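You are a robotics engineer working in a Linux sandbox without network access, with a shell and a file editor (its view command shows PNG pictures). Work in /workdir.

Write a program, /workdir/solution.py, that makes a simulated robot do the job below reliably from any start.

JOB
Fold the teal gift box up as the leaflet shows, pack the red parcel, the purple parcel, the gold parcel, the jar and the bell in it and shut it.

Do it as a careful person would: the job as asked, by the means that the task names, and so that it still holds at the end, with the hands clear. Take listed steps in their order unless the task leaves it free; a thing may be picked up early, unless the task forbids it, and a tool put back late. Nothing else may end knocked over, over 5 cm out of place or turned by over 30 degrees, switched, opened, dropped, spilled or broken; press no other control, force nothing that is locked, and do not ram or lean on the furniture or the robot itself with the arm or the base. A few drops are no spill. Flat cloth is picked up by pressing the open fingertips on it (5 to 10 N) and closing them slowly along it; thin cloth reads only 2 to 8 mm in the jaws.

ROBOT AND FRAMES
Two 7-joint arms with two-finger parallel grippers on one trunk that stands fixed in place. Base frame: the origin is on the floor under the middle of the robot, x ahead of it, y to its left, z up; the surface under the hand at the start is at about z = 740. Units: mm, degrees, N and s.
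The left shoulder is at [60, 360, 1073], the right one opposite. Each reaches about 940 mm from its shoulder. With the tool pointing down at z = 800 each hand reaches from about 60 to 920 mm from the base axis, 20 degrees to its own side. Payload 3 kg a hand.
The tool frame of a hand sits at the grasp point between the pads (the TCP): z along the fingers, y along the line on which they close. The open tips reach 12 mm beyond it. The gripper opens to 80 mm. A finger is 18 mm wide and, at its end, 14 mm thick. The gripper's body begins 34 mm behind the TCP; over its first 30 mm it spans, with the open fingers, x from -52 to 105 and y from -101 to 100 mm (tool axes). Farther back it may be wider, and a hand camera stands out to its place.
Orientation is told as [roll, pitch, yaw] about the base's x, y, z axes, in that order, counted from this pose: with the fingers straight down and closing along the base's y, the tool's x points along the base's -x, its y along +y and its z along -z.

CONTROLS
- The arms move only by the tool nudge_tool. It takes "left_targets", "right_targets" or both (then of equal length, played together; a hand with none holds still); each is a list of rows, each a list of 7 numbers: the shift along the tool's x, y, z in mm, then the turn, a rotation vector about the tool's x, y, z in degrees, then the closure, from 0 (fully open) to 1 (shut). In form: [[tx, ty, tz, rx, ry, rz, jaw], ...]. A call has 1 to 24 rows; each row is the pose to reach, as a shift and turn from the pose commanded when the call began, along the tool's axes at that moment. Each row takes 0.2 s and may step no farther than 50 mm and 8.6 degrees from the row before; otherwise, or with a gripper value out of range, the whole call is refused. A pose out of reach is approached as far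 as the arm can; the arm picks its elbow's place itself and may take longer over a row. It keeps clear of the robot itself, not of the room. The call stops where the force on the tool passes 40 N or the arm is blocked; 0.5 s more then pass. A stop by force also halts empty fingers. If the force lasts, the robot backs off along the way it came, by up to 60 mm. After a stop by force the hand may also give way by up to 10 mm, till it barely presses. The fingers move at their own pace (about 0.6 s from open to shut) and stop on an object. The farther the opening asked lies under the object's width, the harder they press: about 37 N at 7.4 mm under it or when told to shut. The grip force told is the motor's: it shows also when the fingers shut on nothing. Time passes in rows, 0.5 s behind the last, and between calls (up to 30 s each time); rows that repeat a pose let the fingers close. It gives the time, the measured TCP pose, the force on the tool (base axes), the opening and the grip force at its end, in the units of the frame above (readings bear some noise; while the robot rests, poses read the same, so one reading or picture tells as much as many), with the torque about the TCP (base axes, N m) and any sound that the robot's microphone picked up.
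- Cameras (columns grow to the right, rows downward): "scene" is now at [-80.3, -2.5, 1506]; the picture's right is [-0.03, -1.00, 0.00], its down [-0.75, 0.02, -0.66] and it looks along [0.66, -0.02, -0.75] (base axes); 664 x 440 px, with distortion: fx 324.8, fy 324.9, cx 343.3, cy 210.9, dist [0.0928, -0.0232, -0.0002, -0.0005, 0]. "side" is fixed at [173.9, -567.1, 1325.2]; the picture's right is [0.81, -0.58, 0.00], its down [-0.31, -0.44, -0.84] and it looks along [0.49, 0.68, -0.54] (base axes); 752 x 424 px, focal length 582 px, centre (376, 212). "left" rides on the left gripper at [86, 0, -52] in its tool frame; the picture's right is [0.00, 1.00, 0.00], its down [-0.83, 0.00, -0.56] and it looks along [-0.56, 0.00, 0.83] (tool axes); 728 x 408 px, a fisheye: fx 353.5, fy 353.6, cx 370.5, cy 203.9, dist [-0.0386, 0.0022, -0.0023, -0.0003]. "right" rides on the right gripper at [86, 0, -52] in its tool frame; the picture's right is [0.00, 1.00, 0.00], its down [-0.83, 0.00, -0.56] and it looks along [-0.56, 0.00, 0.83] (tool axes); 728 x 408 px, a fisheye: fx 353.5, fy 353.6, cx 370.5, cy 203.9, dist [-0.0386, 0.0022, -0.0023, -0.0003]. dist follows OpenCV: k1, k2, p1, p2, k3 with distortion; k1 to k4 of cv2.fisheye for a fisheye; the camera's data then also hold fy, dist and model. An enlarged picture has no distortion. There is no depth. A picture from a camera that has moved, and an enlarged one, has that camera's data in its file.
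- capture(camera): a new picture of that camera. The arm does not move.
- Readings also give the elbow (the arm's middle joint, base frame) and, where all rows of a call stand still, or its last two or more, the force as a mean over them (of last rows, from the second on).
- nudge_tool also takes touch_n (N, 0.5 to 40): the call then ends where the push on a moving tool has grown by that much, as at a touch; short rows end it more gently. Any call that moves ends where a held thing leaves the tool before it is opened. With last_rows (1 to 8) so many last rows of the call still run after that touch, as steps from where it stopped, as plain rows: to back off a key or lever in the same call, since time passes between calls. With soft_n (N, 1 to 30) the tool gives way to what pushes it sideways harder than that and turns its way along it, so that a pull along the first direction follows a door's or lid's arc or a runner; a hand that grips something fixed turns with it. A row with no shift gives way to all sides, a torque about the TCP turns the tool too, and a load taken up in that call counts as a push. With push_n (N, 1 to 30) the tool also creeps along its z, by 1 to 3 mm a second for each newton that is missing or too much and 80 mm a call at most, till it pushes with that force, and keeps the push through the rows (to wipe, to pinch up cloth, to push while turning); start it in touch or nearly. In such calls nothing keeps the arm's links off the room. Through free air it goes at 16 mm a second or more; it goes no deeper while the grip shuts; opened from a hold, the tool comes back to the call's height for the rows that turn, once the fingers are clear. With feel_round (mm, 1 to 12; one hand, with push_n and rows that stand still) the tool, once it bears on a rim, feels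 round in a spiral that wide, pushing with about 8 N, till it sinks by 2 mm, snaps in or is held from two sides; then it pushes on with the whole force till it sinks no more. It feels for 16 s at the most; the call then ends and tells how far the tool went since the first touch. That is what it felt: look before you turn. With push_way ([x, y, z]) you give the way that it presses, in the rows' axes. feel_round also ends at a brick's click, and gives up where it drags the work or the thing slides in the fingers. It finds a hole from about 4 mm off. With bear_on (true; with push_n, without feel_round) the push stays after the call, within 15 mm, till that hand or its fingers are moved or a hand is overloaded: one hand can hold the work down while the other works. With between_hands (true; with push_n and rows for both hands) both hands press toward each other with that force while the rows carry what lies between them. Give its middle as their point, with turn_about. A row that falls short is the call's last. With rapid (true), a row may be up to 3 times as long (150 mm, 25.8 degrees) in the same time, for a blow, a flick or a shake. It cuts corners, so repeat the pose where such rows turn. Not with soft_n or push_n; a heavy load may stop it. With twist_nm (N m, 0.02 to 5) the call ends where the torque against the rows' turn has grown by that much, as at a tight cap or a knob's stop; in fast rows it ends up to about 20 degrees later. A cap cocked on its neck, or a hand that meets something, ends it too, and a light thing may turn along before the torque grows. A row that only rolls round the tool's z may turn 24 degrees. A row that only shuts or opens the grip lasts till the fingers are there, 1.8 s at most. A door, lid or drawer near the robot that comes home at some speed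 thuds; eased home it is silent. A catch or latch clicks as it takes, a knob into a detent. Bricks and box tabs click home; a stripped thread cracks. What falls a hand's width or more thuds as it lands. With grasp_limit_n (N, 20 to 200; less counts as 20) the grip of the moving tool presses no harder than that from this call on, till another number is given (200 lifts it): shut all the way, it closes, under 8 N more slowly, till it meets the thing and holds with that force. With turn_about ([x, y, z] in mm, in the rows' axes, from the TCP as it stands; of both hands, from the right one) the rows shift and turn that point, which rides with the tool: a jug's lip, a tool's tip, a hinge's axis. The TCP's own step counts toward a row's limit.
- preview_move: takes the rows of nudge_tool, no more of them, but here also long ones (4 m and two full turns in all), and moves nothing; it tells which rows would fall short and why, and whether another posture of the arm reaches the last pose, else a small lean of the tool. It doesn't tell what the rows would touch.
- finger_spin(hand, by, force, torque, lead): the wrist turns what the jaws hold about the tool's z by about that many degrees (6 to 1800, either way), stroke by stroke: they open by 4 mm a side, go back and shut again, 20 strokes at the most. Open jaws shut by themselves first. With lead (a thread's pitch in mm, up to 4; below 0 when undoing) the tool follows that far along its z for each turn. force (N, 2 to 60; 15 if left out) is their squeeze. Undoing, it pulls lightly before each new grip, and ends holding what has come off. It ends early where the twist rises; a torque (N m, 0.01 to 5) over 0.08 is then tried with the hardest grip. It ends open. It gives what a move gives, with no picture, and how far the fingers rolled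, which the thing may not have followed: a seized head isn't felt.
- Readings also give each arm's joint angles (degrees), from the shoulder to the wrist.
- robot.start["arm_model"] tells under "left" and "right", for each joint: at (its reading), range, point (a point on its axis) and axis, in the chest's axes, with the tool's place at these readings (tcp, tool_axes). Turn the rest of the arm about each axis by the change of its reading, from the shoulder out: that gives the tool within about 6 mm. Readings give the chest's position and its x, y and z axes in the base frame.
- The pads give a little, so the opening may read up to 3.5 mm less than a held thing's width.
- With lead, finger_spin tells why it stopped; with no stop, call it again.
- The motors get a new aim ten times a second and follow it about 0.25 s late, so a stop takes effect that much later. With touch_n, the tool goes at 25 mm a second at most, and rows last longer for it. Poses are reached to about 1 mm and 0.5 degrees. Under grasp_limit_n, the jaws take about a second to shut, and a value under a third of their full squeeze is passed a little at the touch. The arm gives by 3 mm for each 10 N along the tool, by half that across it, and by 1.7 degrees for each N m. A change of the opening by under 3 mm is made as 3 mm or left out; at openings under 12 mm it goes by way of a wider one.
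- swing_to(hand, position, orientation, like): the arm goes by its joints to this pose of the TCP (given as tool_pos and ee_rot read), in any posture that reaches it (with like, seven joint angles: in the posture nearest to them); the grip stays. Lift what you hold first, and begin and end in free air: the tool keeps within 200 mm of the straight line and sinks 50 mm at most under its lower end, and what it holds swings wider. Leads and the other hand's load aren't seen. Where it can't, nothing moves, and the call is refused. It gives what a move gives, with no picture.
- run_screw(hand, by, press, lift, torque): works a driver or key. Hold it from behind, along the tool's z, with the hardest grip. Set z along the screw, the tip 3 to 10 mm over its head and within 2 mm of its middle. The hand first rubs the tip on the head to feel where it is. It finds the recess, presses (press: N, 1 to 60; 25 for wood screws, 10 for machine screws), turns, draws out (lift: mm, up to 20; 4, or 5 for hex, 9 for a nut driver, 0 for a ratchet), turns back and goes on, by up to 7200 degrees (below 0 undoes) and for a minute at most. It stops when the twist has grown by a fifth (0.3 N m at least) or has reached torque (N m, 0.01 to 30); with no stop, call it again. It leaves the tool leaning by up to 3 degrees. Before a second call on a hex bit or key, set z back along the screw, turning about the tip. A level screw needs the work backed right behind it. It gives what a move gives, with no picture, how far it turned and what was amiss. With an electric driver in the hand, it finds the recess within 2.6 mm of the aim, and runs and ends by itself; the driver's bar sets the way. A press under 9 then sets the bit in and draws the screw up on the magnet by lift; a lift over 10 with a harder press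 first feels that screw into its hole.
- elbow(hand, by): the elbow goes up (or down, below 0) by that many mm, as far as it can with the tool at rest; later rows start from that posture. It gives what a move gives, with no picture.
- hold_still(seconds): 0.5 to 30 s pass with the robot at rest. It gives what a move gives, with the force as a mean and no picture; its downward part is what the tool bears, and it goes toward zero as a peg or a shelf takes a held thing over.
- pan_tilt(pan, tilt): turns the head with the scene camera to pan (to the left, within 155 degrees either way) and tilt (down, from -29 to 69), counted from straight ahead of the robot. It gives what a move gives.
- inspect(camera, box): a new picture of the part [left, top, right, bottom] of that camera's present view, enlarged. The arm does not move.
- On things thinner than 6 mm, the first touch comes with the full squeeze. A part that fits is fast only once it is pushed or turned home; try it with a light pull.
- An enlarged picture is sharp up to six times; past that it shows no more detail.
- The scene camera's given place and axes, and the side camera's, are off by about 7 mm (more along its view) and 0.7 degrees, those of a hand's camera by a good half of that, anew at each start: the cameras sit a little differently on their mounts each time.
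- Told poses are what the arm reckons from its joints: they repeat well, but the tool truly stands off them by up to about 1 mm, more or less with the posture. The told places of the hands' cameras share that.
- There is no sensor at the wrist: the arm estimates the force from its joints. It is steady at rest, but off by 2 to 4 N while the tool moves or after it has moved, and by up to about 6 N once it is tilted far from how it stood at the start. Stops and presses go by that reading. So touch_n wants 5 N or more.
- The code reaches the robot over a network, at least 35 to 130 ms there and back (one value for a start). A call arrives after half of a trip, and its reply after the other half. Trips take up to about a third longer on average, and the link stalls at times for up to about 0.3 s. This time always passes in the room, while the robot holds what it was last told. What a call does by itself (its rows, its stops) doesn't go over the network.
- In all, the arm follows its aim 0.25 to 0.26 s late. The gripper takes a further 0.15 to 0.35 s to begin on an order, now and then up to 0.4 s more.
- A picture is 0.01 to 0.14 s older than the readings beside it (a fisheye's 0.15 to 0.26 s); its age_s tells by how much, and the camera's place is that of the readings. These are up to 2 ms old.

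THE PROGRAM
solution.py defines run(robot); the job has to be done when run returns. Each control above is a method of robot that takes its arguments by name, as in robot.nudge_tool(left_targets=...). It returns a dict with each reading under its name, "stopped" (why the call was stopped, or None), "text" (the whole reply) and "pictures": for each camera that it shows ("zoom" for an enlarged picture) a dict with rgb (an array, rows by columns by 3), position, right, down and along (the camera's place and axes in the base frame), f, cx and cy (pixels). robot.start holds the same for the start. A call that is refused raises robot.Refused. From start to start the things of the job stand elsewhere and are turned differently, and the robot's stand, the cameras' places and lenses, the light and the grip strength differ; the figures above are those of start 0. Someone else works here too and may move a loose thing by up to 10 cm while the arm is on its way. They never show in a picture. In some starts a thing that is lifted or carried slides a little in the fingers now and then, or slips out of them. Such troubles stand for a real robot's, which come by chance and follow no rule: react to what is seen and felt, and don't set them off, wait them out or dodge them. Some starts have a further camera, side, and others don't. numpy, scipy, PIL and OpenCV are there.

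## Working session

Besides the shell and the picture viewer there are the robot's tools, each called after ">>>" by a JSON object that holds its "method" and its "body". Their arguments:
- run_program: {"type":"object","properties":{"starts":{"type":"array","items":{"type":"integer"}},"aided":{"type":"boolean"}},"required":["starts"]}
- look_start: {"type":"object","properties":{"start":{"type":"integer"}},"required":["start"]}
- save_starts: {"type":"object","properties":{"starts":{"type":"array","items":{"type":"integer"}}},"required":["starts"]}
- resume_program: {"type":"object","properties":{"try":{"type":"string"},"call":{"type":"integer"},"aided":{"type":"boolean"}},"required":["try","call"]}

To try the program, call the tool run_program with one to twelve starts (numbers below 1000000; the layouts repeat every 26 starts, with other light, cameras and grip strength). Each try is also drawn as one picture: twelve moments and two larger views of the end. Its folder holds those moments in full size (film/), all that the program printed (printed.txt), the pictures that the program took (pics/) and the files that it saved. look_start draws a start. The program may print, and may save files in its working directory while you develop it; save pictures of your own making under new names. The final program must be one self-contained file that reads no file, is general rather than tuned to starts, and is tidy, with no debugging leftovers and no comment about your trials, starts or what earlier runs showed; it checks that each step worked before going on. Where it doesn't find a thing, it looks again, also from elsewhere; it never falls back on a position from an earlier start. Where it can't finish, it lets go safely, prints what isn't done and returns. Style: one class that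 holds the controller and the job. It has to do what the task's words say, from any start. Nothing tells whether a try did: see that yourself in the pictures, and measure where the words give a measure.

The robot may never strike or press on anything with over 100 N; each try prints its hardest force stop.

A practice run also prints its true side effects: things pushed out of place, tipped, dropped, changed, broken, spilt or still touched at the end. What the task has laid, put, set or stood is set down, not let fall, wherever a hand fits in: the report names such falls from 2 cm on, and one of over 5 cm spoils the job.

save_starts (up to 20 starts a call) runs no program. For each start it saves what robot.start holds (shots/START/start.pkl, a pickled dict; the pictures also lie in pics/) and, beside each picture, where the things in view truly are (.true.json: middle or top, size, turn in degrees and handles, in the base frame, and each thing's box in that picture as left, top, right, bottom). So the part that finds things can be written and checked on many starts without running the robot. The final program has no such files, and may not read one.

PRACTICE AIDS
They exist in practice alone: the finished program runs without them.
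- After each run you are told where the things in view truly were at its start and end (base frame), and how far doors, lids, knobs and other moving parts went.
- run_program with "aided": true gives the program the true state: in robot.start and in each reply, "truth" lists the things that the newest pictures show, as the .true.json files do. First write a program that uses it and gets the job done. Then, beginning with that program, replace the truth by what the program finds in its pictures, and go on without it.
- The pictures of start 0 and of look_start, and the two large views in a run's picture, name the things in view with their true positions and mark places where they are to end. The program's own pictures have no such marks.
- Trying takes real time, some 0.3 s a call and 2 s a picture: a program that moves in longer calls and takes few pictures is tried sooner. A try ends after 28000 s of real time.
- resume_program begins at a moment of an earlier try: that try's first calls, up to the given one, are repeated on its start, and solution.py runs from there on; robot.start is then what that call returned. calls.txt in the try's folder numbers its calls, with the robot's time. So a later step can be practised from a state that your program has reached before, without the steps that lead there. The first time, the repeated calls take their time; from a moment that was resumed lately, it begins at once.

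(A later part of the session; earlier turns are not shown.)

```bash
cd /workdir; mkdir -p tools view; cat > tools/summ.py <<'E'
import json,pickle,glob,os
for s in range(26):
    th={}
    for f in glob.glob(f'shots/{s}/pics/*.true.json'):
        for t in json.load(open(f))['things']: th[t['name']]=t
    st=pickle.load(open(f'shots/{s}/start.pkl','rb'))
    print('==',s,st['left_tool_pos'],st['right_tool_pos'],st['chest position'],st['head pan, tilt'],list(st['pictures']))
    for n,t in th.items():
        if any(k in n for k in ['gift','parcel','jar','bell']):
            if 'moves' in t:
                if s<3: print('   ',n,t['centre'],t.get('pivot'),t.get('axis'),t.get('handles'))
            else: print('   ',n,t.get('centre',t.get('top')),t['size'],t['yaw'],t.get('foot_top_z'))
    print('    others:',[(n,t.get('centre')) for n,t in th.items() if not any(k in n for k in ['gift','parcel','jar','bell'])])
E
python3 tools/summ.py
```

```text
== 0 [645.6, 238.1, 987.9] [640.8, -282.0, 1007.8] [-0.0, -0.0, 1073.2] [-1.7, 48.6] ['scene', 'right', 'left', 'side']
    teal gift box [568.0, 123.0, 741.0] [243.0, 148.0, 3.0] 4.0 [740.0, 743.0]
    red parcel [501.0, -100.0, 757.0] [101.0, 50.0, 34.0] 152.0 [740.0, 774.0]
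    teal gift box inside [568.0, 125.0, 743.0] [216.0, 111.0] 4.0 None
    purple parcel [614.0, -102.0, 757.0] [101.0, 50.0, 34.0] -93.0 [740.0, 774.0]
    gold parcel [708.0, -207.0, 757.0] [101.0, 50.0, 34.0] -125.0 [740.0, 774.0]
    jar [551.0, -200.0, 756.0] [41.0, 41.0, 33.0] 7.0 [740.0, 773.0]
    bell [725.0, -69.0, 757.0] [40.0, 40.0, 34.0] 180.0 [740.0, 774.0]
    teal gift box right back ear [705.0, 229.0, 741.0] [707.0, 204.0, 741.0] [1.0, 0.07, 0.0] [[699.0, 248.0, 741.0]]
    teal gift box back wall [561.0, 220.0, 741.0] [563.0, 197.0, 741.0] [1.0, 0.07, 0.0] None
    teal gift box right lid wing [688.0, 323.0, 741.0] [671.0, 319.0, 741.0] [0.07, -1.0, 0.0] [[699.0, 334.0, 741.0]]
    teal gift box lid [555.0, 311.0, 741.0] [560.0, 242.0, 741.0] [1.0, 0.07, 0.0] None
    teal gift box right side [712.0, 133.0, 741.0] [689.0, 132.0, 741.0] [0.07, -1.0, 0.0] None
    others: [('red saddle', [598.0, -345.0, 760.0]), ('wooden elephant', [714.0, -452.0, 791.0]), ('red wheel with axle', [598.0, -470.0, 768.0]), ('yellow seat', [503.0, -345.0, 751.0])]
== 1 [539.8, 388.1, 1021.4] [596.4, -171.2, 1032.1] [0.0, 0.0, 1073.0] [6.2, 45.2] ['scene', 'right', 'left', 'side']
    teal gift box [667.0, 306.0, 741.0] [243.0, 148.0, 3.0] 4.0 [740.0, 743.0]
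    red parcel [556.0, 25.0, 757.0] [101.0, 50.0, 34.0] 176.0 [740.0, 774.0]
    teal gift box inside [666.0, 308.0, 743.0] [216.0, 111.0] 4.0 None
    purple parcel [682.0, 33.0, 757.0] [101.0, 50.0, 34.0] -87.0 [740.0, 774.0]
    gold parcel [867.0, -4.0, 757.0] [101.0, 50.0, 34.0] 28.0 [740.0, 774.0]
    jar [763.0, -117.0, 756.0] [41.0, 41.0, 33.0] 19.0 [740.0, 773.0]
    bell [545.0, -74.0, 757.0] [40.0, 40.0, 34.0] -55.0 [740.0, 774.0]
    teal gift box left back ear [516.0, 392.0, 741.0] [517.0, 367.0, 741.0] [1.0, 0.07, 0.0] [[524.0, 412.0, 741.0]]
    teal gift box left side [523.0, 296.0, 741.0] [545.0, 298.0, 741.0] [-0.07, 1.0, 0.0] None
    teal gift box left lid wing [520.0, 488.0, 741.0] [537.0, 486.0, 741.0] [-0.07, 1.0, 0.0] [[507.0, 497.0, 741.0]]
    teal gift box back wall [660.0, 403.0, 741.0] [662.0, 380.0, 741.0] [1.0, 0.07, 0.0] None
    teal gift box lid [654.0, 494.0, 741.0] [658.0, 425.0, 741.0] [1.0, 0.07, 0.0] None
    others: [('red saddle', [648.0, -245.0, 760.0]), ('yellow seat', [553.0, -245.0, 751.0]), ('red wheel with axle', [648.0, -370.0, 768.0])]
== 2 [634.4, 207.1, 1051.3] [546.9, -226.1, 1006.7] [-0.1, 0.2, 1073.0] [1.7, 48.0] ['scene', 'right', 'left', 'side']
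    teal gift box [532.0, 159.0, 741.0] [243.0, 148.0, 3.0] 18.0 [740.0, 743.0]
    red parcel [470.0, -79.0, 757.0] [101.0, 50.0, 34.0] -2.0 [740.0, 774.0]
    teal gift box inside [531.0, 160.0, 743.0] [216.0, 111.0] 18.0 None
    purple parcel [808.0, -160.0, 757.0] [101.0, 50.0, 34.0] -145.0 [740.0, 774.0]
    gold parcel [656.0, -165.0, 757.0] [101.0, 50.0, 34.0] 176.0 [740.0, 774.0]
    jar [466.0, -269.0, 756.0] [41.0, 41.0, 33.0] 79.0 [740.0, 773.0]
    bell [437.0, -186.0, 757.0] [40.0, 40.0, 34.0] 104.0 [740.0, 774.0]
    teal gift box right side [669.0, 204.0, 741.0] [647.0, 196.0, 741.0] [0.31, -0.95, 0.0] None
    teal gift box right back ear [639.0, 295.0, 741.0] [647.0, 271.0, 741.0] [0.95, 0.31, 0.0] [[629.0, 312.0, 741.0]]
    teal gift box right front ear [700.0, 109.0, 741.0] [691.0, 136.0, 741.0] [-0.95, -0.31, 0.0] [[702.0, 87.0, 741.0]]
    teal gift box back wall [502.0, 251.0, 741.0] [509.0, 229.0, 741.0] [0.95, 0.31, 0.0] None
    teal gift box front wall [562.0, 67.0, 741.0] [555.0, 88.0, 741.0] [-0.95, -0.31, 0.0] None
    others: [('red saddle', [548.0, -395.0, 760.0]), ('yellow seat', [453.0, -395.0, 751.0]), ('wish box leaflet', [905.0, 138.0, 873.0]), ('red wheel with axle', [548.0, -520.0, 768.0])]
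== 3 [506.2, 242.7, 990.8] [489.1, -217.2, 989.4] [0.0, -0.1, 1072.9] [0.3, 50.8] ['scene', 'right', 'left', 'side']
    teal gift box [545.0, 219.0, 741.0] [243.0, 148.0, 3.0] 3.0 [740.0, 743.0]
    red parcel [388.0, -72.0, 757.0] [101.0, 50.0, 34.0] 160.0 [740.0, 774.0]
    teal gift box inside [545.0, 221.0, 743.0] [216.0, 111.0] 3.0 None
    purple parcel [519.0, -70.0, 757.0] [101.0, 50.0, 34.0] -105.0 [740.0, 774.0]
    gold parcel [682.0, -67.0, 757.0] [101.0, 50.0, 34.0] -172.0 [740.0, 774.0]
    jar [721.0, -166.0, 756.0] [41.0, 41.0, 33.0] 101.0 [740.0, 773.0]
    bell [488.0, -191.0, 757.0] [40.0, 40.0, 34.0] -37.0 [740.0, 774.0]
    others: [('red saddle', [498.0, -345.0, 760.0]), ('yellow seat', [403.0, -345.0, 751.0])]
== 4 [491.3, 238.9, 1078.2] [519.1, -183.8, 1042.3] [-0.1, 0.0, 1073.0] [6.8, 47.2] ['scene', 'right', 'left', 'side']
    teal gift box [588.0, 320.0, 741.0] [243.0, 148.0, 3.0] -1.0 [740.0, 743.0]
    red parcel [481.0, -34.0, 757.0] [101.0, 50.0, 34.0] -64.0 [740.0, 774.0]
    teal gift box inside [588.0, 321.0, 743.0] [216.0, 111.0] -1.0 None
    purple parcel [633.0, -62.0, 757.0] [101.0, 50.0, 34.0] -171.0 [740.0, 774.0]
    gold parcel [603.0, 37.0, 757.0] [101.0, 50.0, 34.0] -161.0 [740.0, 774.0]
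    jar [593.0, -154.0, 756.0] [41.0, 41.0, 33.0] 86.0 [740.0, 773.0]
    bell [761.0, -71.0, 757.0] [40.0, 40.0, 34.0] 112.0 [740.0, 774.0]
    others: [('red saddle', [598.0, -245.0, 760.0]), ('yellow seat', [503.0, -245.0, 751.0]), ('red wheel with axle', [598.0, -370.0, 768.0])]
== 5 [572.1, 189.7, 1049.2] [520.2, -257.7, 985.0] [-0.1, 0.1, 1072.9] [20.3, 52.6] ['scene', 'right', 'left', 'side']
    teal gift box [567.0, 217.0, 741.0] [243.0, 148.0, 3.0] 20.0 [740.0, 743.0]
    red parcel [529.0, -145.0, 757.0] [101.0, 50.0, 34.0] 115.0 [740.0, 774.0]
    teal gift box inside [567.0, 218.0, 743.0] [216.0, 111.0] 20.0 None
    purple parcel [636.0, -83.0, 757.0] [101.0, 50.0, 34.0] -103.0 [740.0, 774.0]
    gold parcel [775.0, -158.0, 757.0] [101.0, 50.0, 34.0] -3.0 [740.0, 774.0]
    jar [431.0, -193.0, 756.0] [41.0, 41.0, 33.0] 93.0 [740.0, 773.0]
    bell [480.0, -26.0, 757.0] [40.0, 40.0, 34.0] -41.0 [740.0, 774.0]
    others: [('red saddle', [598.0, -345.0, 760.0]), ('yellow seat', [503.0, -345.0, 751.0]), ('red wheel with axle', [598.0, -470.0, 768.0]), ('wooden elephant', [714.0, -452.0, 791.0])]
== 6 [577.3, 192.6, 974.8] [572.3, -264.4, 1052.1] [0.1, -0.0, 1072.8] [-3.6, 45.6] ['scene', 'right', 'left', 'side']
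    teal gift box [618.0, 169.0, 741.0] [243.0, 148.0, 3.0] 3.0 [740.0, 743.0]
    red parcel [604.0, -206.0, 757.0] [101.0, 50.0, 34.0] 92.0 [740.0, 774.0]
    teal gift box inside [618.0, 170.0, 743.0] [216.0, 111.0] 3.0 None
    purple parcel [589.0, -71.0, 757.0] [101.0, 50.0, 34.0] -81.0 [740.0, 774.0]
    gold parcel [847.0, -56.0, 757.0] [101.0, 50.0, 34.0] 58.0 [740.0, 774.0]
    jar [496.0, -165.0, 756.0] [41.0, 41.0, 33.0] 104.0 [740.0, 773.0]
    bell [738.0, -137.0, 757.0] [40.0, 40.0, 34.0] -148.0 [740.0, 774.0]
    others: []
== 7 [636.5, 197.3, 1005.2] [611.3, -267.5, 982.4] [0.1, -0.2, 1072.9] [14.5, 55.3] ['scene', 'right', 'left', 'side']
    teal gift box [666.0, 207.0, 741.0] [243.0, 148.0, 3.0] -28.0 [740.0, 743.0]
    red parcel [825.0, -292.0, 757.0] [101.0, 50.0, 34.0] -111.0 [740.0, 774.0]
    teal gift box inside [667.0, 208.0, 743.0] [216.0, 111.0] -28.0 None
    purple parcel [653.0, -138.0, 757.0] [101.0, 50.0, 34.0] -75.0 [740.0, 774.0]
    gold parcel [894.0, -152.0, 757.0] [101.0, 50.0, 34.0] -103.0 [740.0, 774.0]
    jar [559.0, -95.0, 756.0] [41.0, 41.0, 33.0] 145.0 [740.0, 773.0]
    bell [614.0, -244.0, 757.0] [40.0, 40.0, 34.0] -4.0 [740.0, 774.0]
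    others: [('yellow seat', [603.0, -395.0, 751.0]), ('red saddle', [698.0, -395.0, 760.0]), ('red wheel with axle', [618.0, -520.0, 768.0])]
== 8 [591.2, 242.3, 1069.3] [511.1, -284.1, 1027.5] [-0.0, 0.2, 1073.1] [2.2, 46.7] ['scene', 'right', 'left', 'side']
    teal gift box [702.0, 175.0, 741.0] [243.0, 148.0, 3.0] 4.0 [740.0, 743.0]
    red parcel [621.0, -204.0, 757.0] [101.0, 50.0, 34.0] 32.0 [740.0, 774.0]
    teal gift box inside [702.0, 177.0, 743.0] [216.0, 111.0] 4.0 None
    purple parcel [520.0, -185.0, 757.0] [101.0, 50.0, 34.0] -86.0 [740.0, 774.0]
    gold parcel [752.0, -160.0, 757.0] [101.0, 50.0, 34.0] 86.0 [740.0, 774.0]
    jar [600.0, -60.0, 756.0] [41.0, 41.0, 33.0] 53.0 [740.0, 773.0]
    bell [843.0, -145.0, 757.0] [40.0, 40.0, 34.0] -6.0 [740.0, 774.0]
    others: [('yellow seat', [553.0, -395.0, 751.0]), ('red saddle', [648.0, -395.0, 760.0]), ('red wheel with axle', [648.0, -520.0, 768.0])]
== 9 [530.0, 271.8, 1047.7] [549.5, -197.2, 1058.4] [-0.1, 0.1, 1073.0] [5.8, 48.9] ['scene', 'right', 'left', 'side']
    teal gift box [598.0, 191.0, 741.0] [243.0, 148.0, 3.0] 27.0 [740.0, 743.0]
    red parcel [555.0, -41.0, 757.0] [101.0, 50.0, 34.0] 4.0 [740.0, 774.0]
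    teal gift box inside [597.0, 192.0, 743.0] [216.0, 111.0] 27.0 None
    purple parcel [666.0, -168.0, 757.0] [101.0, 50.0, 34.0] 40.0 [740.0, 774.0]
    gold parcel [444.0, -98.0, 757.0] [101.0, 50.0, 34.0] -95.0 [740.0, 774.0]
    jar [757.0, -212.0, 756.0] [41.0, 41.0, 33.0] 0.0 [740.0, 773.0]
    bell [558.0, -177.0, 757.0] [40.0, 40.0, 34.0] -159.0 [740.0, 774.0]
    others: [('red saddle', [598.0, -345.0, 760.0]), ('yellow seat', [503.0, -345.0, 751.0])]
== 10 [590.9, 222.3, 1068.4] [632.9, -236.1, 987.5] [0.1, -0.1, 1073.0] [2.2, 47.5] ['scene', 'right', 'left', 'side']
    teal gift box [603.0, 225.0, 741.0] [243.0, 148.0, 3.0] 27.0 [740.0, 743.0]
    red parcel [748.0, -289.0, 757.0] [101.0, 50.0, 34.0] 54.0 [740.0, 774.0]
    teal gift box inside [602.0, 226.0, 743.0] [216.0, 111.0] 27.0 None
    purple parcel [605.0, -95.0, 757.0] [101.0, 50.0, 34.0] 17.0 [740.0, 774.0]
    gold parcel [742.0, -109.0, 757.0] [101.0, 50.0, 34.0] -35.0 [740.0, 774.0]
    jar [483.0, -126.0, 756.0] [41.0, 41.0, 33.0] -85.0 [740.0, 773.0]
    bell [486.0, -238.0, 757.0] [40.0, 40.0, 34.0] -94.0 [740.0, 774.0]
    others: [('red saddle', [598.0, -395.0, 760.0]), ('yellow seat', [503.0, -395.0, 751.0]), ('wooden elephant', [714.0, -502.0, 791.0]), ('red wheel with axle', [518.0, -520.0, 768.0])]
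== 11 [590.3, 275.9, 1043.8] [557.7, -227.5, 994.0] [-0.0, 0.0, 1072.9] [5.4, 46.2] ['scene', 'right', 'left', 'side']
    teal gift box [643.0, 151.0, 741.0] [243.0, 148.0, 3.0] 8.0 [740.0, 743.0]
    red parcel [519.0, -153.0, 757.0] [101.0, 50.0, 34.0] 127.0 [740.0, 774.0]
    teal gift box inside [643.0, 153.0, 743.0] [216.0, 111.0] 8.0 None
    purple parcel [649.0, -58.0, 757.0] [101.0, 50.0, 34.0] -178.0 [740.0, 774.0]
    gold parcel [903.0, -130.0, 757.0] [101.0, 50.0, 34.0] 158.0 [740.0, 774.0]
    jar [765.0, -83.0, 756.0] [41.0, 41.0, 33.0] -78.0 [740.0, 773.0]
    bell [681.0, -208.0, 757.0] [40.0, 40.0, 34.0] 112.0 [740.0, 774.0]
    others: [('yellow seat', [553.0, -345.0, 751.0]), ('red saddle', [648.0, -345.0, 760.0]), ('red wheel with axle', [648.0, -470.0, 768.0])]
== 12 [593.2, 334.9, 979.1] [573.6, -161.9, 1069.4] [0.0, -0.0, 1073.1] [9.9, 47.8] ['scene', 'right', 'left', 'side']
    teal gift box [601.0, 323.0, 741.0] [243.0, 148.0, 3.0] 14.0 [740.0, 743.0]
    red parcel [496.0, 24.0, 757.0] [101.0, 50.0, 34.0] -20.0 [740.0, 774.0]
    teal gift box inside [601.0, 324.0, 743.0] [216.0, 111.0] 14.0 None
    purple parcel [595.0, -87.0, 757.0] [101.0, 50.0, 34.0] -45.0 [740.0, 774.0]
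    gold parcel [774.0, 47.0, 757.0] [101.0, 50.0, 34.0] -115.0 [740.0, 774.0]
    jar [817.0, -78.0, 756.0] [41.0, 41.0, 33.0] 142.0 [740.0, 773.0]
    bell [698.0, -48.0, 757.0] [40.0, 40.0, 34.0] -92.0 [740.0, 774.0]
    others: []
== 13 [517.5, 149.4, 1018.7] [469.4, -323.8, 1026.1] [0.2, 0.2, 1073.0] [8.5, 57.9] ['scene', 'right', 'left', 'side']
    teal gift box [402.0, 179.0, 741.0] [243.0, 148.0, 3.0] 19.0 [740.0, 743.0]
    red parcel [299.0, -54.0, 757.0] [101.0, 50.0, 34.0] -152.0 [740.0, 774.0]
    teal gift box inside [401.0, 180.0, 743.0] [216.0, 111.0] 19.0 None
    purple parcel [625.0, -159.0, 757.0] [101.0, 50.0, 34.0] -20.0 [740.0, 774.0]
    gold parcel [253.0, -198.0, 757.0] [101.0, 50.0, 34.0] 94.0 [740.0, 774.0]
    jar [460.0, -80.0, 756.0] [41.0, 41.0, 33.0] -15.0 [740.0, 773.0]
    bell [456.0, -173.0, 757.0] [40.0, 40.0, 34.0] 2.0 [740.0, 774.0]
    others: [('wooden elephant', [514.0, -452.0, 791.0]), ('red saddle', [398.0, -345.0, 760.0]), ('wish box leaflet', [716.0, 140.0, 873.0]), ('red wheel with axle', [398.0, -470.0, 768.0])]
== 14 [533.8, 215.0, 1057.6] [551.9, -303.4, 1062.4] [-0.1, -0.2, 1072.8] [-6.6, 48.0] ['scene', 'right', 'left', 'side']
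    teal gift box [557.0, 154.0, 741.0] [243.0, 148.0, 3.0] 14.0 [740.0, 743.0]
    red parcel [775.0, -287.0, 757.0] [101.0, 50.0, 34.0] -75.0 [740.0, 774.0]
    teal gift box inside [557.0, 156.0, 743.0] [216.0, 111.0] 14.0 None
    purple parcel [591.0, -122.0, 757.0] [101.0, 50.0, 34.0] -80.0 [740.0, 774.0]
    gold parcel [717.0, -150.0, 757.0] [101.0, 50.0, 34.0] -84.0 [740.0, 774.0]
    jar [520.0, -267.0, 756.0] [41.0, 41.0, 33.0] 157.0 [740.0, 773.0]
    bell [820.0, -150.0, 757.0] [40.0, 40.0, 34.0] 93.0 [740.0, 774.0]
    others: [('red saddle', [598.0, -395.0, 760.0]), ('yellow seat', [503.0, -395.0, 751.0]), ('red wheel with axle', [598.0, -520.0, 768.0])]
== 15 [543.5, 318.2, 1029.4] [540.4, -241.3, 1035.3] [-0.1, 0.1, 1073.0] [5.8, 46.2] ['scene', 'right', 'left', 'side']
    teal gift box [712.0, 212.0, 741.0] [243.0, 148.0, 3.0] 17.0 [740.0, 743.0]
    red parcel [594.0, -11.0, 757.0] [101.0, 50.0, 34.0] 12.0 [740.0, 774.0]
    teal gift box inside [712.0, 214.0, 743.0] [216.0, 111.0] 17.0 None
    purple parcel [690.0, -199.0, 757.0] [101.0, 50.0, 34.0] 44.0 [740.0, 774.0]
    gold parcel [812.0, -119.0, 757.0] [101.0, 50.0, 34.0] 54.0 [740.0, 774.0]
    jar [731.0, -17.0, 756.0] [41.0, 41.0, 33.0] 89.0 [740.0, 773.0]
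    bell [603.0, -94.0, 757.0] [40.0, 40.0, 34.0] 66.0 [740.0, 774.0]
    others: [('yellow seat', [553.0, -295.0, 751.0]), ('red saddle', [648.0, -295.0, 760.0]), ('red wheel with axle', [648.0, -420.0, 768.0])]
== 16 [630.0, 215.2, 986.5] [635.4, -234.7, 1042.5] [-0.0, 0.1, 1073.0] [-1.2, 49.8] ['scene', 'right', 'left', 'side']
    teal gift box [494.0, 215.0, 741.0] [243.0, 148.0, 3.0] -5.0 [740.0, 743.0]
    red parcel [560.0, -41.0, 757.0] [101.0, 50.0, 34.0] 110.0 [740.0, 774.0]
    teal gift box inside [494.0, 217.0, 743.0] [216.0, 111.0] -5.0 None
    purple parcel [629.0, -195.0, 757.0] [101.0, 50.0, 34.0] 131.0 [740.0, 774.0]
    gold parcel [670.0, -65.0, 757.0] [101.0, 50.0, 34.0] -3.0 [740.0, 774.0]
    jar [416.0, -87.0, 756.0] [41.0, 41.0, 33.0] 151.0 [740.0, 773.0]
    bell [771.0, -152.0, 757.0] [40.0, 40.0, 34.0] -109.0 [740.0, 774.0]
    others: [('wish box leaflet', [882.0, 186.0, 873.0]), ('red saddle', [548.0, -295.0, 760.0]), ('wooden elephant', [664.0, -402.0, 791.0])]
== 17 [508.1, 123.1, 975.2] [546.3, -341.2, 1013.0] [-0.0, 0.0, 1073.0] [-11.6, 48.0] ['scene', 'right', 'left', 'side']
    teal gift box [674.0, 111.0, 741.0] [243.0, 148.0, 3.0] 7.0 [740.0, 743.0]
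    red parcel [553.0, -191.0, 757.0] [101.0, 50.0, 34.0] -28.0 [740.0, 774.0]
    teal gift box inside [674.0, 112.0, 743.0] [216.0, 111.0] 7.0 None
    purple parcel [681.0, -176.0, 757.0] [101.0, 50.0, 34.0] -63.0 [740.0, 774.0]
    gold parcel [566.0, -303.0, 757.0] [101.0, 50.0, 34.0] 28.0 [740.0, 774.0]
    jar [681.0, -283.0, 756.0] [41.0, 41.0, 33.0] -132.0 [740.0, 773.0]
    bell [788.0, -197.0, 757.0] [40.0, 40.0, 34.0] -123.0 [740.0, 774.0]
    others: [('yellow seat', [553.0, -445.0, 751.0]), ('red saddle', [648.0, -445.0, 760.0]), ('red wheel with axle', [568.0, -570.0, 768.0])]
== 18 [512.1, 236.3, 990.2] [562.1, -215.9, 1007.1] [-0.0, -0.1, 1073.0] [-0.8, 47.1] ['scene', 'right', 'left', 'side']
    teal gift box [629.0, 172.0, 741.0] [243.0, 148.0, 3.0] 28.0 [740.0, 743.0]
    red parcel [530.0, -164.0, 757.0] [101.0, 50.0, 34.0] 60.0 [740.0, 774.0]
    teal gift box inside [628.0, 173.0, 743.0] [216.0, 111.0] 28.0 None
    purple parcel [652.0, -197.0, 757.0] [101.0, 50.0, 34.0] -30.0 [740.0, 774.0]
    gold parcel [758.0, -132.0, 757.0] [101.0, 50.0, 34.0] -84.0 [740.0, 774.0]
    jar [757.0, -26.0, 756.0] [41.0, 41.0, 33.0] 14.0 [740.0, 773.0]
    bell [772.0, -255.0, 757.0] [40.0, 40.0, 34.0] -52.0 [740.0, 774.0]
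    others: [('red saddle', [648.0, -395.0, 760.0]), ('yellow seat', [553.0, -395.0, 751.0])]
== 19 [578.3, 251.3, 1059.2] [612.2, -205.0, 1024.0] [0.0, -0.1, 1073.1] [5.7, 45.9] ['scene', 'right', 'left', 'side']
    teal gift box [709.0, 256.0, 741.0] [243.0, 148.0, 3.0] 23.0 [740.0, 743.0]
    red parcel [593.0, -125.0, 757.0] [101.0, 50.0, 34.0] 109.0 [740.0, 774.0]
    teal gift box inside [708.0, 258.0, 743.0] [216.0, 111.0] 23.0 None
    purple parcel [686.0, -49.0, 757.0] [101.0, 50.0, 34.0] -86.0 [740.0, 774.0]
    gold parcel [787.0, -179.0, 757.0] [101.0, 50.0, 34.0] -170.0 [740.0, 774.0]
    jar [781.0, -78.0, 756.0] [41.0, 41.0, 33.0] -134.0 [740.0, 773.0]
    bell [578.0, 6.0, 757.0] [40.0, 40.0, 34.0] -14.0 [740.0, 774.0]
    others: [('red saddle', [698.0, -345.0, 760.0]), ('yellow seat', [603.0, -345.0, 751.0]), ('red wheel with axle', [698.0, -470.0, 768.0])]
== 20 [588.7, 175.3, 1069.9] [605.6, -276.6, 1020.9] [-0.2, -0.2, 1072.8] [0.7, 43.3] ['scene', 'right', 'left', 'side']
    teal gift box [716.0, 222.0, 741.0] [243.0, 148.0, 3.0] -1.0 [740.0, 743.0]
    red parcel [679.0, -84.0, 757.0] [101.0, 50.0, 34.0] -72.0 [740.0, 774.0]
    teal gift box inside [716.0, 223.0, 743.0] [216.0, 111.0] -1.0 None
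    purple parcel [697.0, -227.0, 757.0] [101.0, 50.0, 34.0] -68.0 [740.0, 774.0]
    gold parcel [885.0, -185.0, 757.0] [101.0, 50.0, 34.0] 151.0 [740.0, 774.0]
    jar [613.0, -191.0, 756.0] [41.0, 41.0, 33.0] 149.0 [740.0, 773.0]
    bell [778.0, -214.0, 757.0] [40.0, 40.0, 34.0] -80.0 [740.0, 774.0]
    others: [('yellow seat', [653.0, -345.0, 751.0]), ('red saddle', [748.0, -345.0, 760.0]), ('red wheel with axle', [748.0, -470.0, 768.0])]
== 21 [523.6, 245.7, 972.9] [447.8, -253.4, 1070.8] [0.1, 0.2, 1073.0] [2.0, 45.8] ['scene', 'right', 'left', 'side']
    teal gift box [656.0, 169.0, 741.0] [243.0, 148.0, 3.0] -29.0 [740.0, 743.0]
    red parcel [548.0, -86.0, 757.0] [101.0, 50.0, 34.0] 163.0 [740.0, 774.0]
    teal gift box inside [657.0, 171.0, 743.0] [216.0, 111.0] -29.0 None
    purple parcel [646.0, -215.0, 757.0] [101.0, 50.0, 34.0] -10.0 [740.0, 774.0]
    gold parcel [792.0, -71.0, 757.0] [101.0, 50.0, 34.0] -147.0 [740.0, 774.0]
    jar [526.0, -219.0, 756.0] [41.0, 41.0, 33.0] -113.0 [740.0, 773.0]
    bell [684.0, -89.0, 757.0] [40.0, 40.0, 34.0] 24.0 [740.0, 774.0]
    others: []
== 22 [562.5, 195.1, 1068.2] [583.2, -318.9, 972.7] [-0.1, -0.0, 1073.0] [-1.8, 47.1] ['scene', 'right', 'left', 'side']
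    teal gift box [624.0, 137.0, 741.0] [243.0, 148.0, 3.0] 13.0 [740.0, 743.0]
    red parcel [517.0, -176.0, 757.0] [101.0, 50.0, 34.0] -88.0 [740.0, 774.0]
    teal gift box inside [624.0, 139.0, 743.0] [216.0, 111.0] 13.0 None
    purple parcel [592.0, -138.0, 757.0] [101.0, 50.0, 34.0] -88.0 [740.0, 774.0]
    gold parcel [789.0, -227.0, 757.0] [101.0, 50.0, 34.0] 17.0 [740.0, 774.0]
    jar [443.0, -190.0, 756.0] [41.0, 41.0, 33.0] -75.0 [740.0, 773.0]
    bell [695.0, -138.0, 757.0] [40.0, 40.0, 34.0] 152.0 [740.0, 774.0]
    others: [('red saddle', [598.0, -395.0, 760.0]), ('yellow seat', [503.0, -395.0, 751.0]), ('red wheel with axle', [518.0, -520.0, 768.0]), ('wooden elephant', [714.0, -502.0, 791.0])]
== 23 [540.2, 232.3, 1022.7] [594.6, -210.6, 1043.5] [-0.0, -0.1, 1072.9] [3.0, 46.4] ['scene', 'right', 'left', 'side']
    teal gift box [633.0, 214.0, 741.0] [243.0, 148.0, 3.0] 22.0 [740.0, 743.0]
    red parcel [582.0, -161.0, 757.0] [101.0, 50.0, 34.0] -3.0 [740.0, 774.0]
    teal gift box inside [632.0, 216.0, 743.0] [216.0, 111.0] 22.0 None
    purple parcel [603.0, -67.0, 757.0] [101.0, 50.0, 34.0] -1.0 [740.0, 774.0]
    gold parcel [734.0, -91.0, 757.0] [101.0, 50.0, 34.0] -175.0 [740.0, 774.0]
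    jar [815.0, -199.0, 756.0] [41.0, 41.0, 33.0] 161.0 [740.0, 773.0]
    bell [481.0, -179.0, 757.0] [40.0, 40.0, 34.0] -146.0 [740.0, 774.0]
    others: [('red saddle', [598.0, -345.0, 760.0]), ('yellow seat', [503.0, -345.0, 751.0])]
== 24 [624.9, 306.4, 1026.6] [573.6, -233.2, 1002.6] [-0.1, 0.2, 1073.1] [4.0, 47.8] ['scene', 'right', 'left', 'side']
    teal gift box [567.0, 182.0, 741.0] [243.0, 148.0, 3.0] 1.0 [740.0, 743.0]
    red parcel [500.0, -109.0, 757.0] [101.0, 50.0, 34.0] 17.0 [740.0, 774.0]
    teal gift box inside [567.0, 184.0, 743.0] [216.0, 111.0] 1.0 None
    purple parcel [672.0, -56.0, 757.0] [101.0, 50.0, 34.0] -176.0 [740.0, 774.0]
    gold parcel [770.0, -175.0, 757.0] [101.0, 50.0, 34.0] -176.0 [740.0, 774.0]
    jar [616.0, -144.0, 756.0] [41.0, 41.0, 33.0] 100.0 [740.0, 773.0]
    bell [605.0, -213.0, 757.0] [40.0, 40.0, 34.0] -113.0 [740.0, 774.0]
    others: [('red saddle', [598.0, -345.0, 760.0]), ('yellow seat', [503.0, -345.0, 751.0]), ('red wheel with axle', [518.0, -470.0, 768.0])]
== 25 [462.7, 270.1, 1054.3] [569.3, -203.6, 1035.1] [0.2, 0.0, 1072.9] [9.1, 51.8] ['scene', 'right', 'left', 'side']
    teal gift box [573.0, 236.0, 741.0] [243.0, 148.0, 3.0] -13.0 [740.0, 743.0]
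    red parcel [411.0, -97.0, 757.0] [101.0, 50.0, 34.0] 94.0 [740.0, 774.0]
    teal gift box inside [574.0, 238.0, 743.0] [216.0, 111.0] -13.0 None
    purple parcel [515.0, -11.0, 757.0] [101.0, 50.0, 34.0] -14.0 [740.0, 774.0]
    gold parcel [564.0, -154.0, 757.0] [101.0, 50.0, 34.0] -168.0 [740.0, 774.0]
    jar [398.0, 36.0, 756.0] [41.0, 41.0, 33.0] 14.0 [740.0, 773.0]
    bell [708.0, -40.0, 757.0] [40.0, 40.0, 34.0] 6.0 [740.0, 774.0]
    others: [('red saddle', [548.0, -295.0, 760.0]), ('yellow seat', [453.0, -295.0, 751.0]), ('wooden elephant', [664.0, -402.0, 791.0]), ('red wheel with axle', [468.0, -420.0, 768.0])]
```

```bash
cd /workdir; python3 -c "
import pickle,numpy as np,cv2
for name,rng in [('a',range(0,9)),('b',range(9,18)),('c',range(18,26))]:
    ims=[]
    for s in rng:
        st=pickle.load(open(f'shots/{s}/start.pkl','rb'))
        im=st['pictures']['scene']['rgb'][30:330].copy()
        cv2.putText(im,str(s),(300,290),0,1,(255,255,0),2)
        ims.append(im)
    while len(ims)<9: ims.append(ims[-1]*0)
    g=np.vstack([np.hstack(ims[i*3:i*3+3]) for i in range(3)])
    cv2.imwrite(f'view/scenes_{name}.png',g[:,:,::-1])
"
```

```text
(no output)
```

View /workdir/view/scenes_a.png

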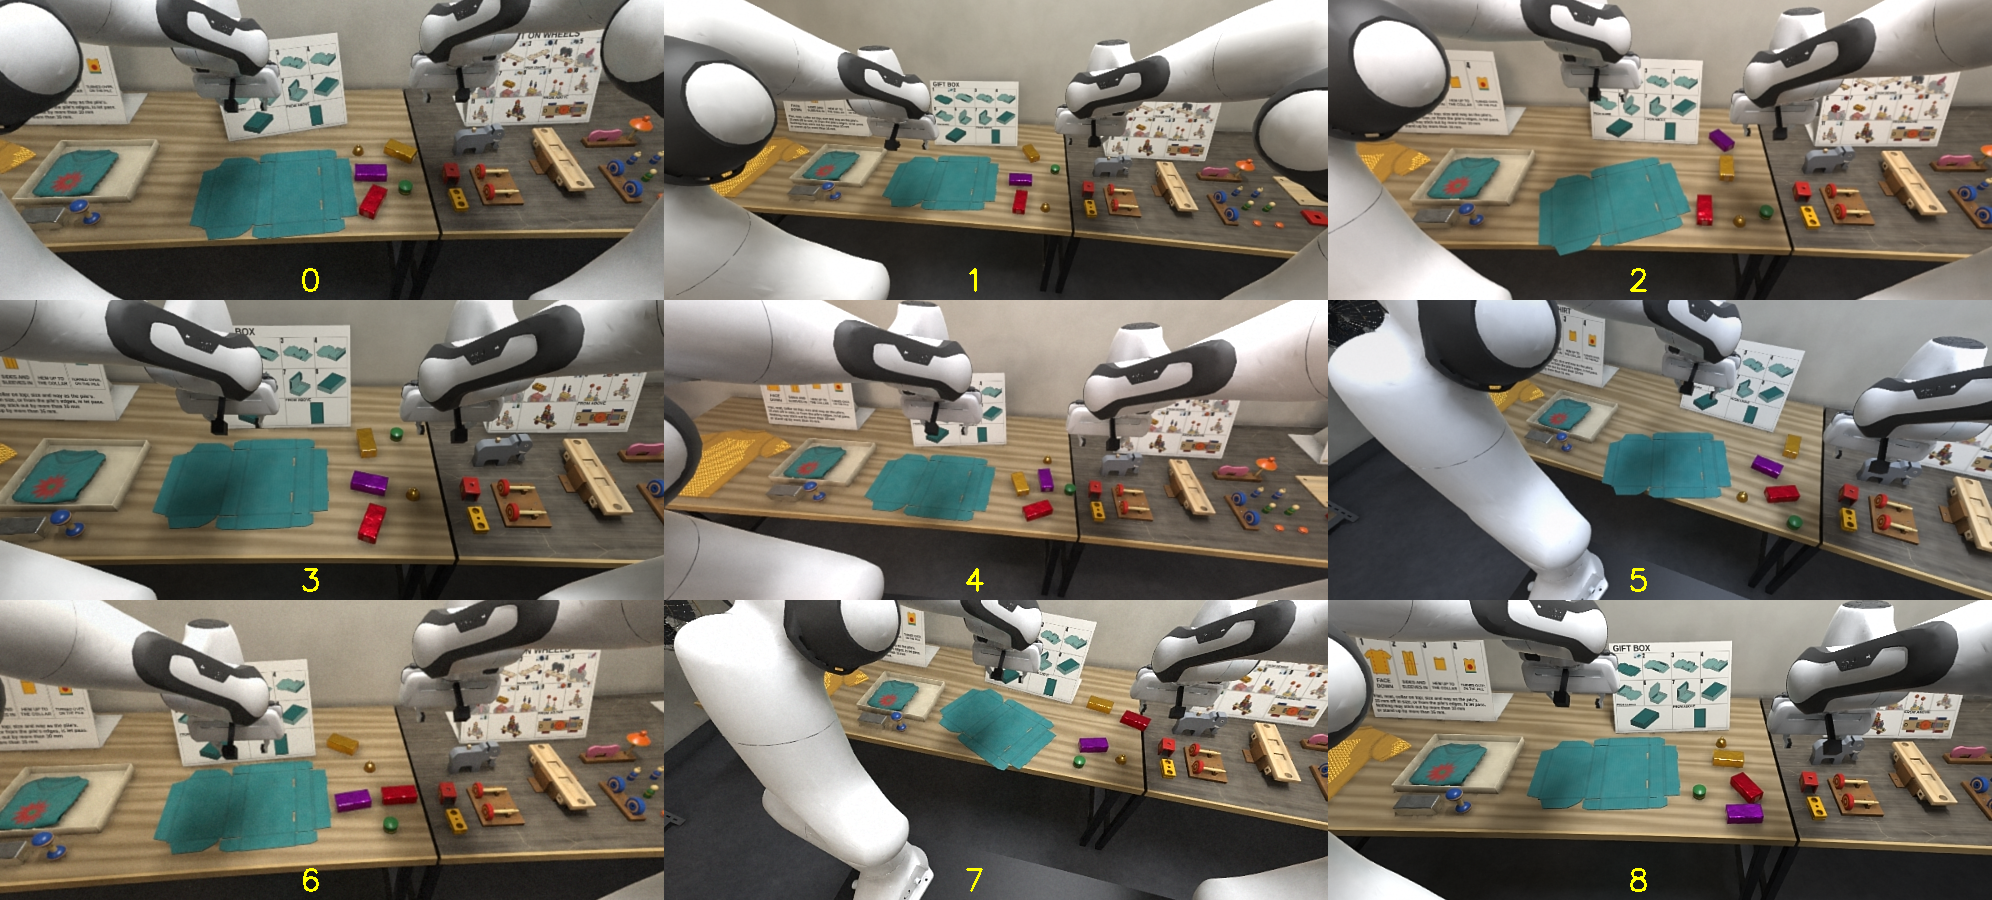

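View /workdir/view/scenes_b.png

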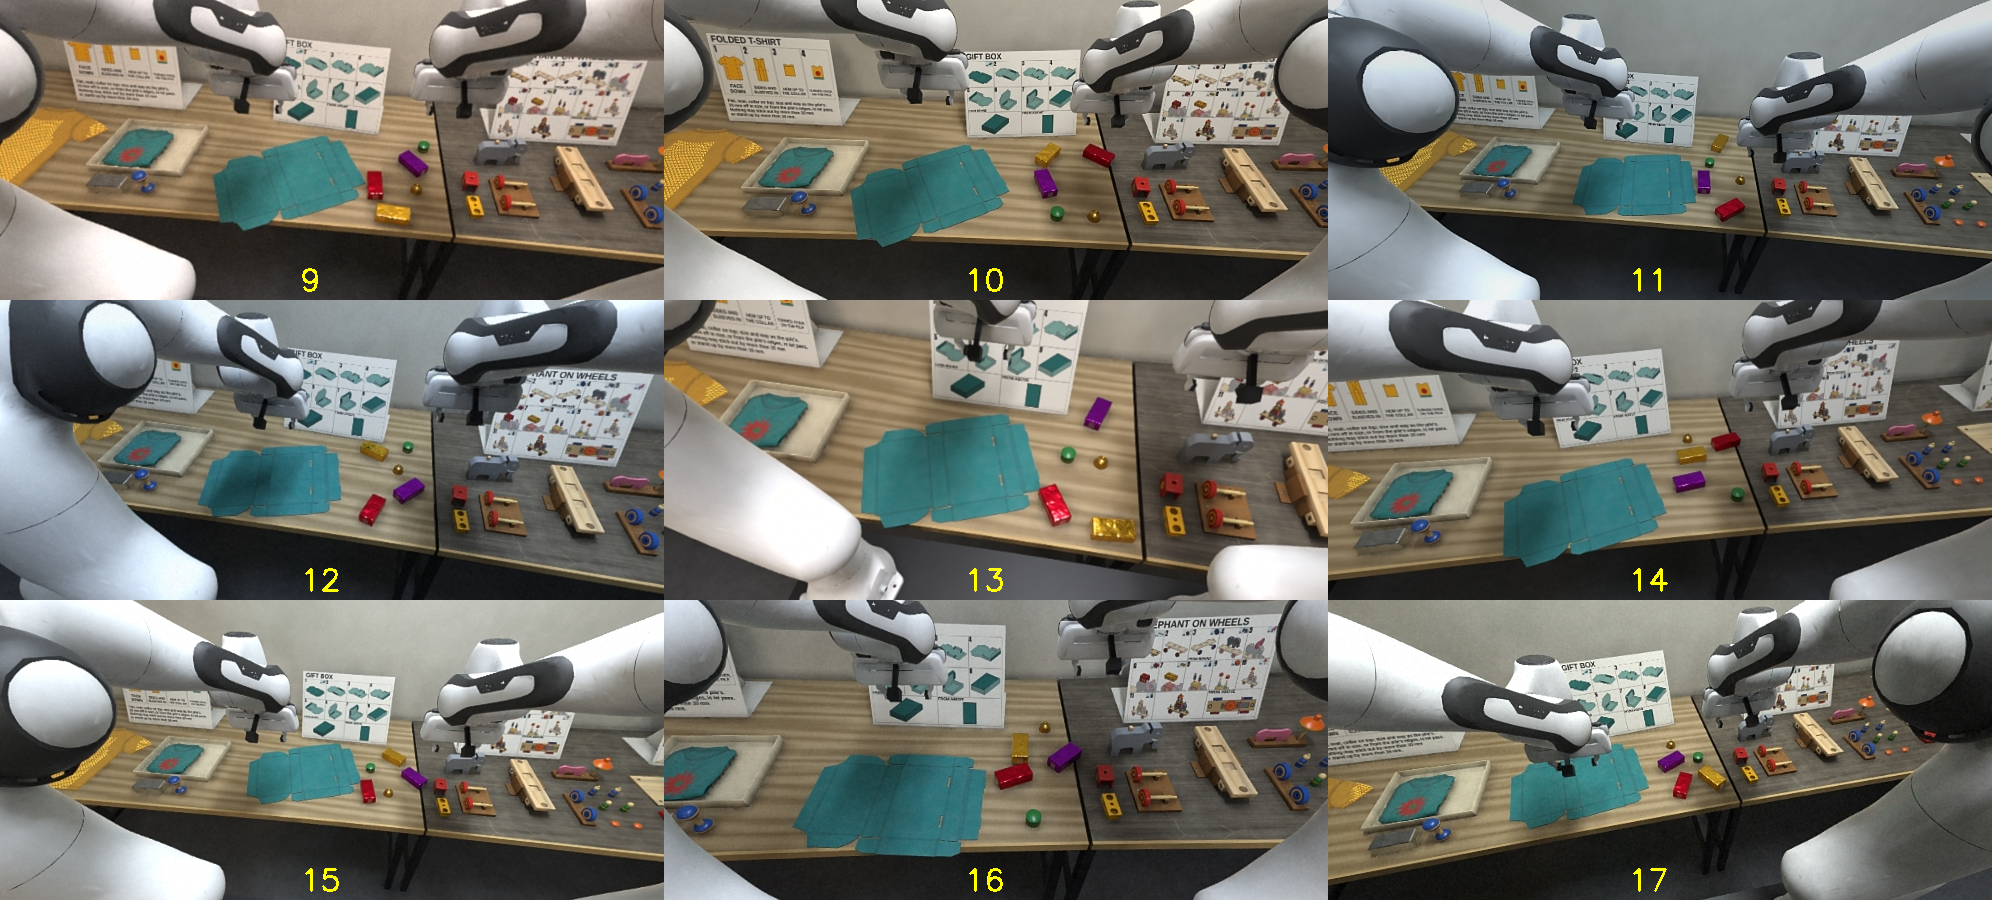

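View /workdir/view/scenes_c.png

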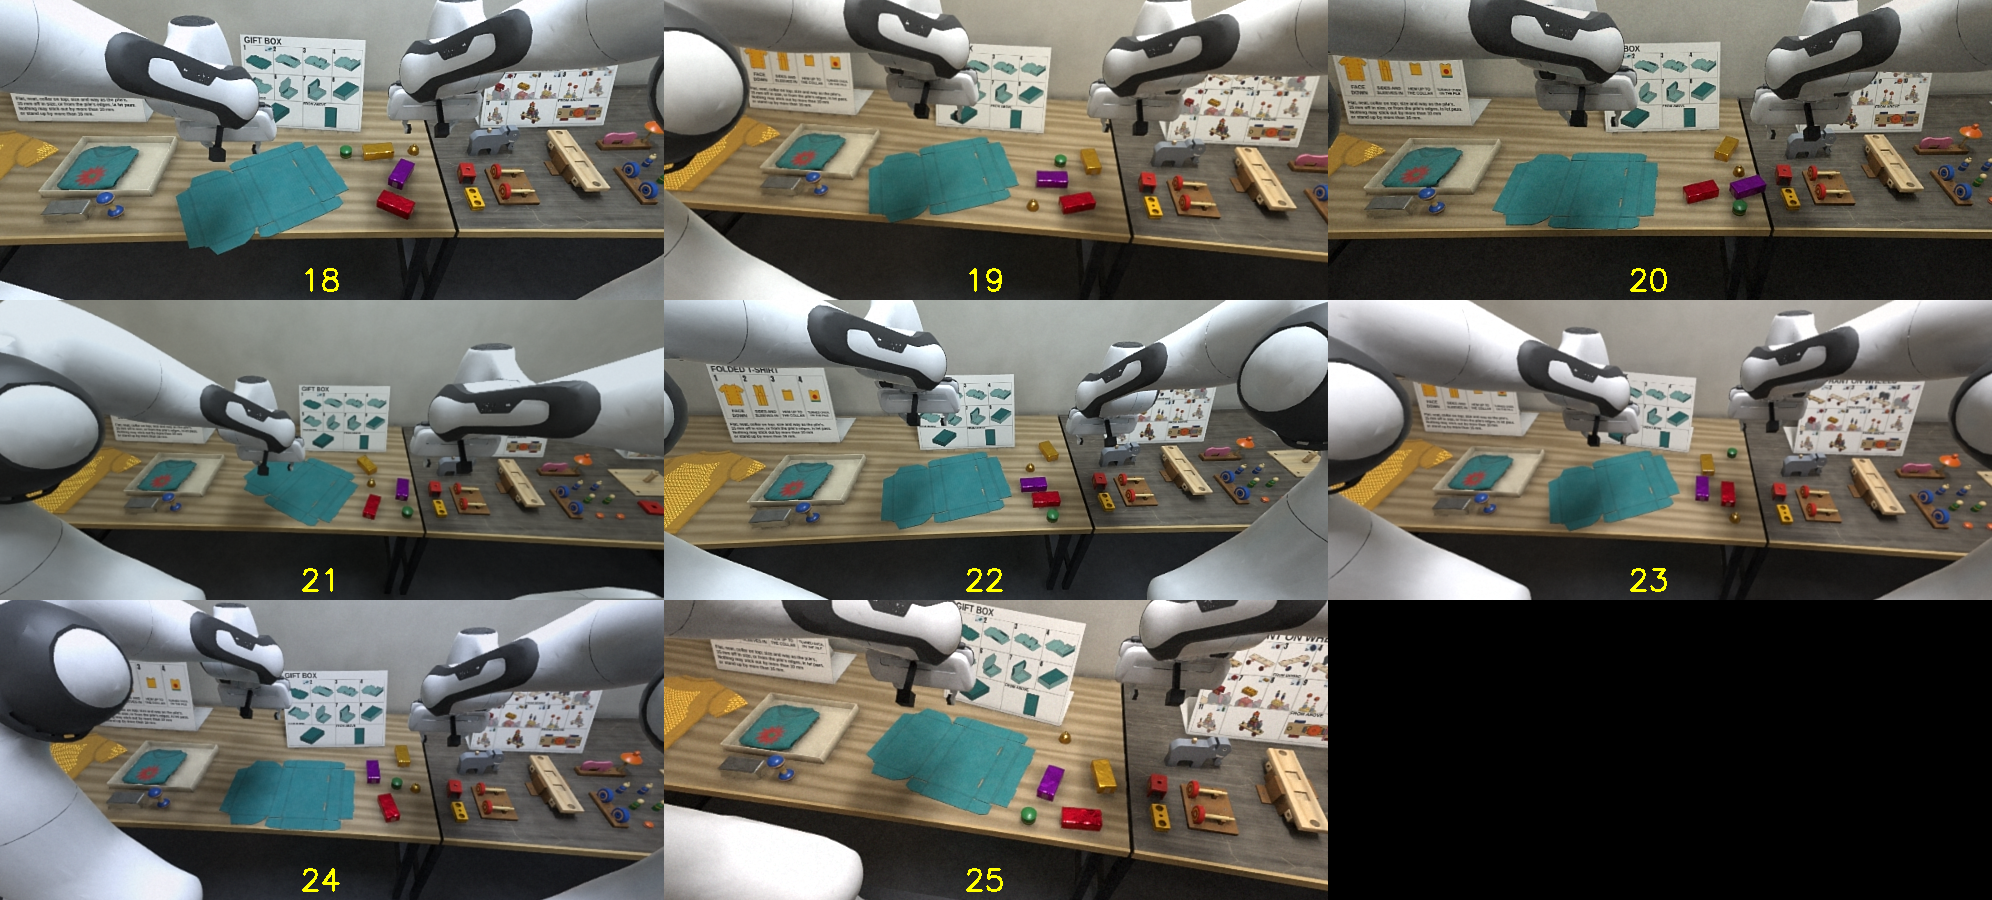

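```bash
cd /workdir; cat > solution.py <<'E'
import numpy as np, cv2, json, pickle
from scipy.spatial.transform import Rotation as Rot
R0=np.diag([-1.,1,-1])
def rot(rpy): return Rot.from_euler('xyz',rpy,degrees=True).as_matrix()@R0
def run(robot):
    st=robot.start
    print(json.dumps(st.get('truth'),indent=0)[:6000])
    r=robot.inspect(camera='side',box=[350,0,600,240])
    r=robot.inspect(camera='side',box=[360,20,480,130])
    r=robot.inspect(camera='side',box=[190,150,470,340])
    r=robot.inspect(camera='left',box=[150,200,550,408])
    print(r['text'])
    # left hand over blank: camera straight down
    r=robot.swing_to(hand='left',position=[520,200,1000],orientation=[0,34,0])
    print(r['text'])
    r=robot.capture(camera='left')
    print(r['text'])
    print(json.dumps(r.get('truth')))
    r=robot.inspect(camera='left',box=[150,0,590,408])
    r=robot.swing_to(hand='left',position=[560,140,1000],orientation=[0,-20,0])
    print(r['text'])
    r=robot.capture(camera='left')
    r=robot.inspect(camera='left',box=[200,60,540,330])
    r=robot.swing_to(hand='left',position=[500,500,1100],orientation=[0,0,0])
    r=robot.capture(camera='scene')
    r=robot.inspect(camera='scene',box=[220,50,360,180])
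    r=robot.inspect(camera='scene',box=[180,160,380,280])
E
```

```text
(no output)
```

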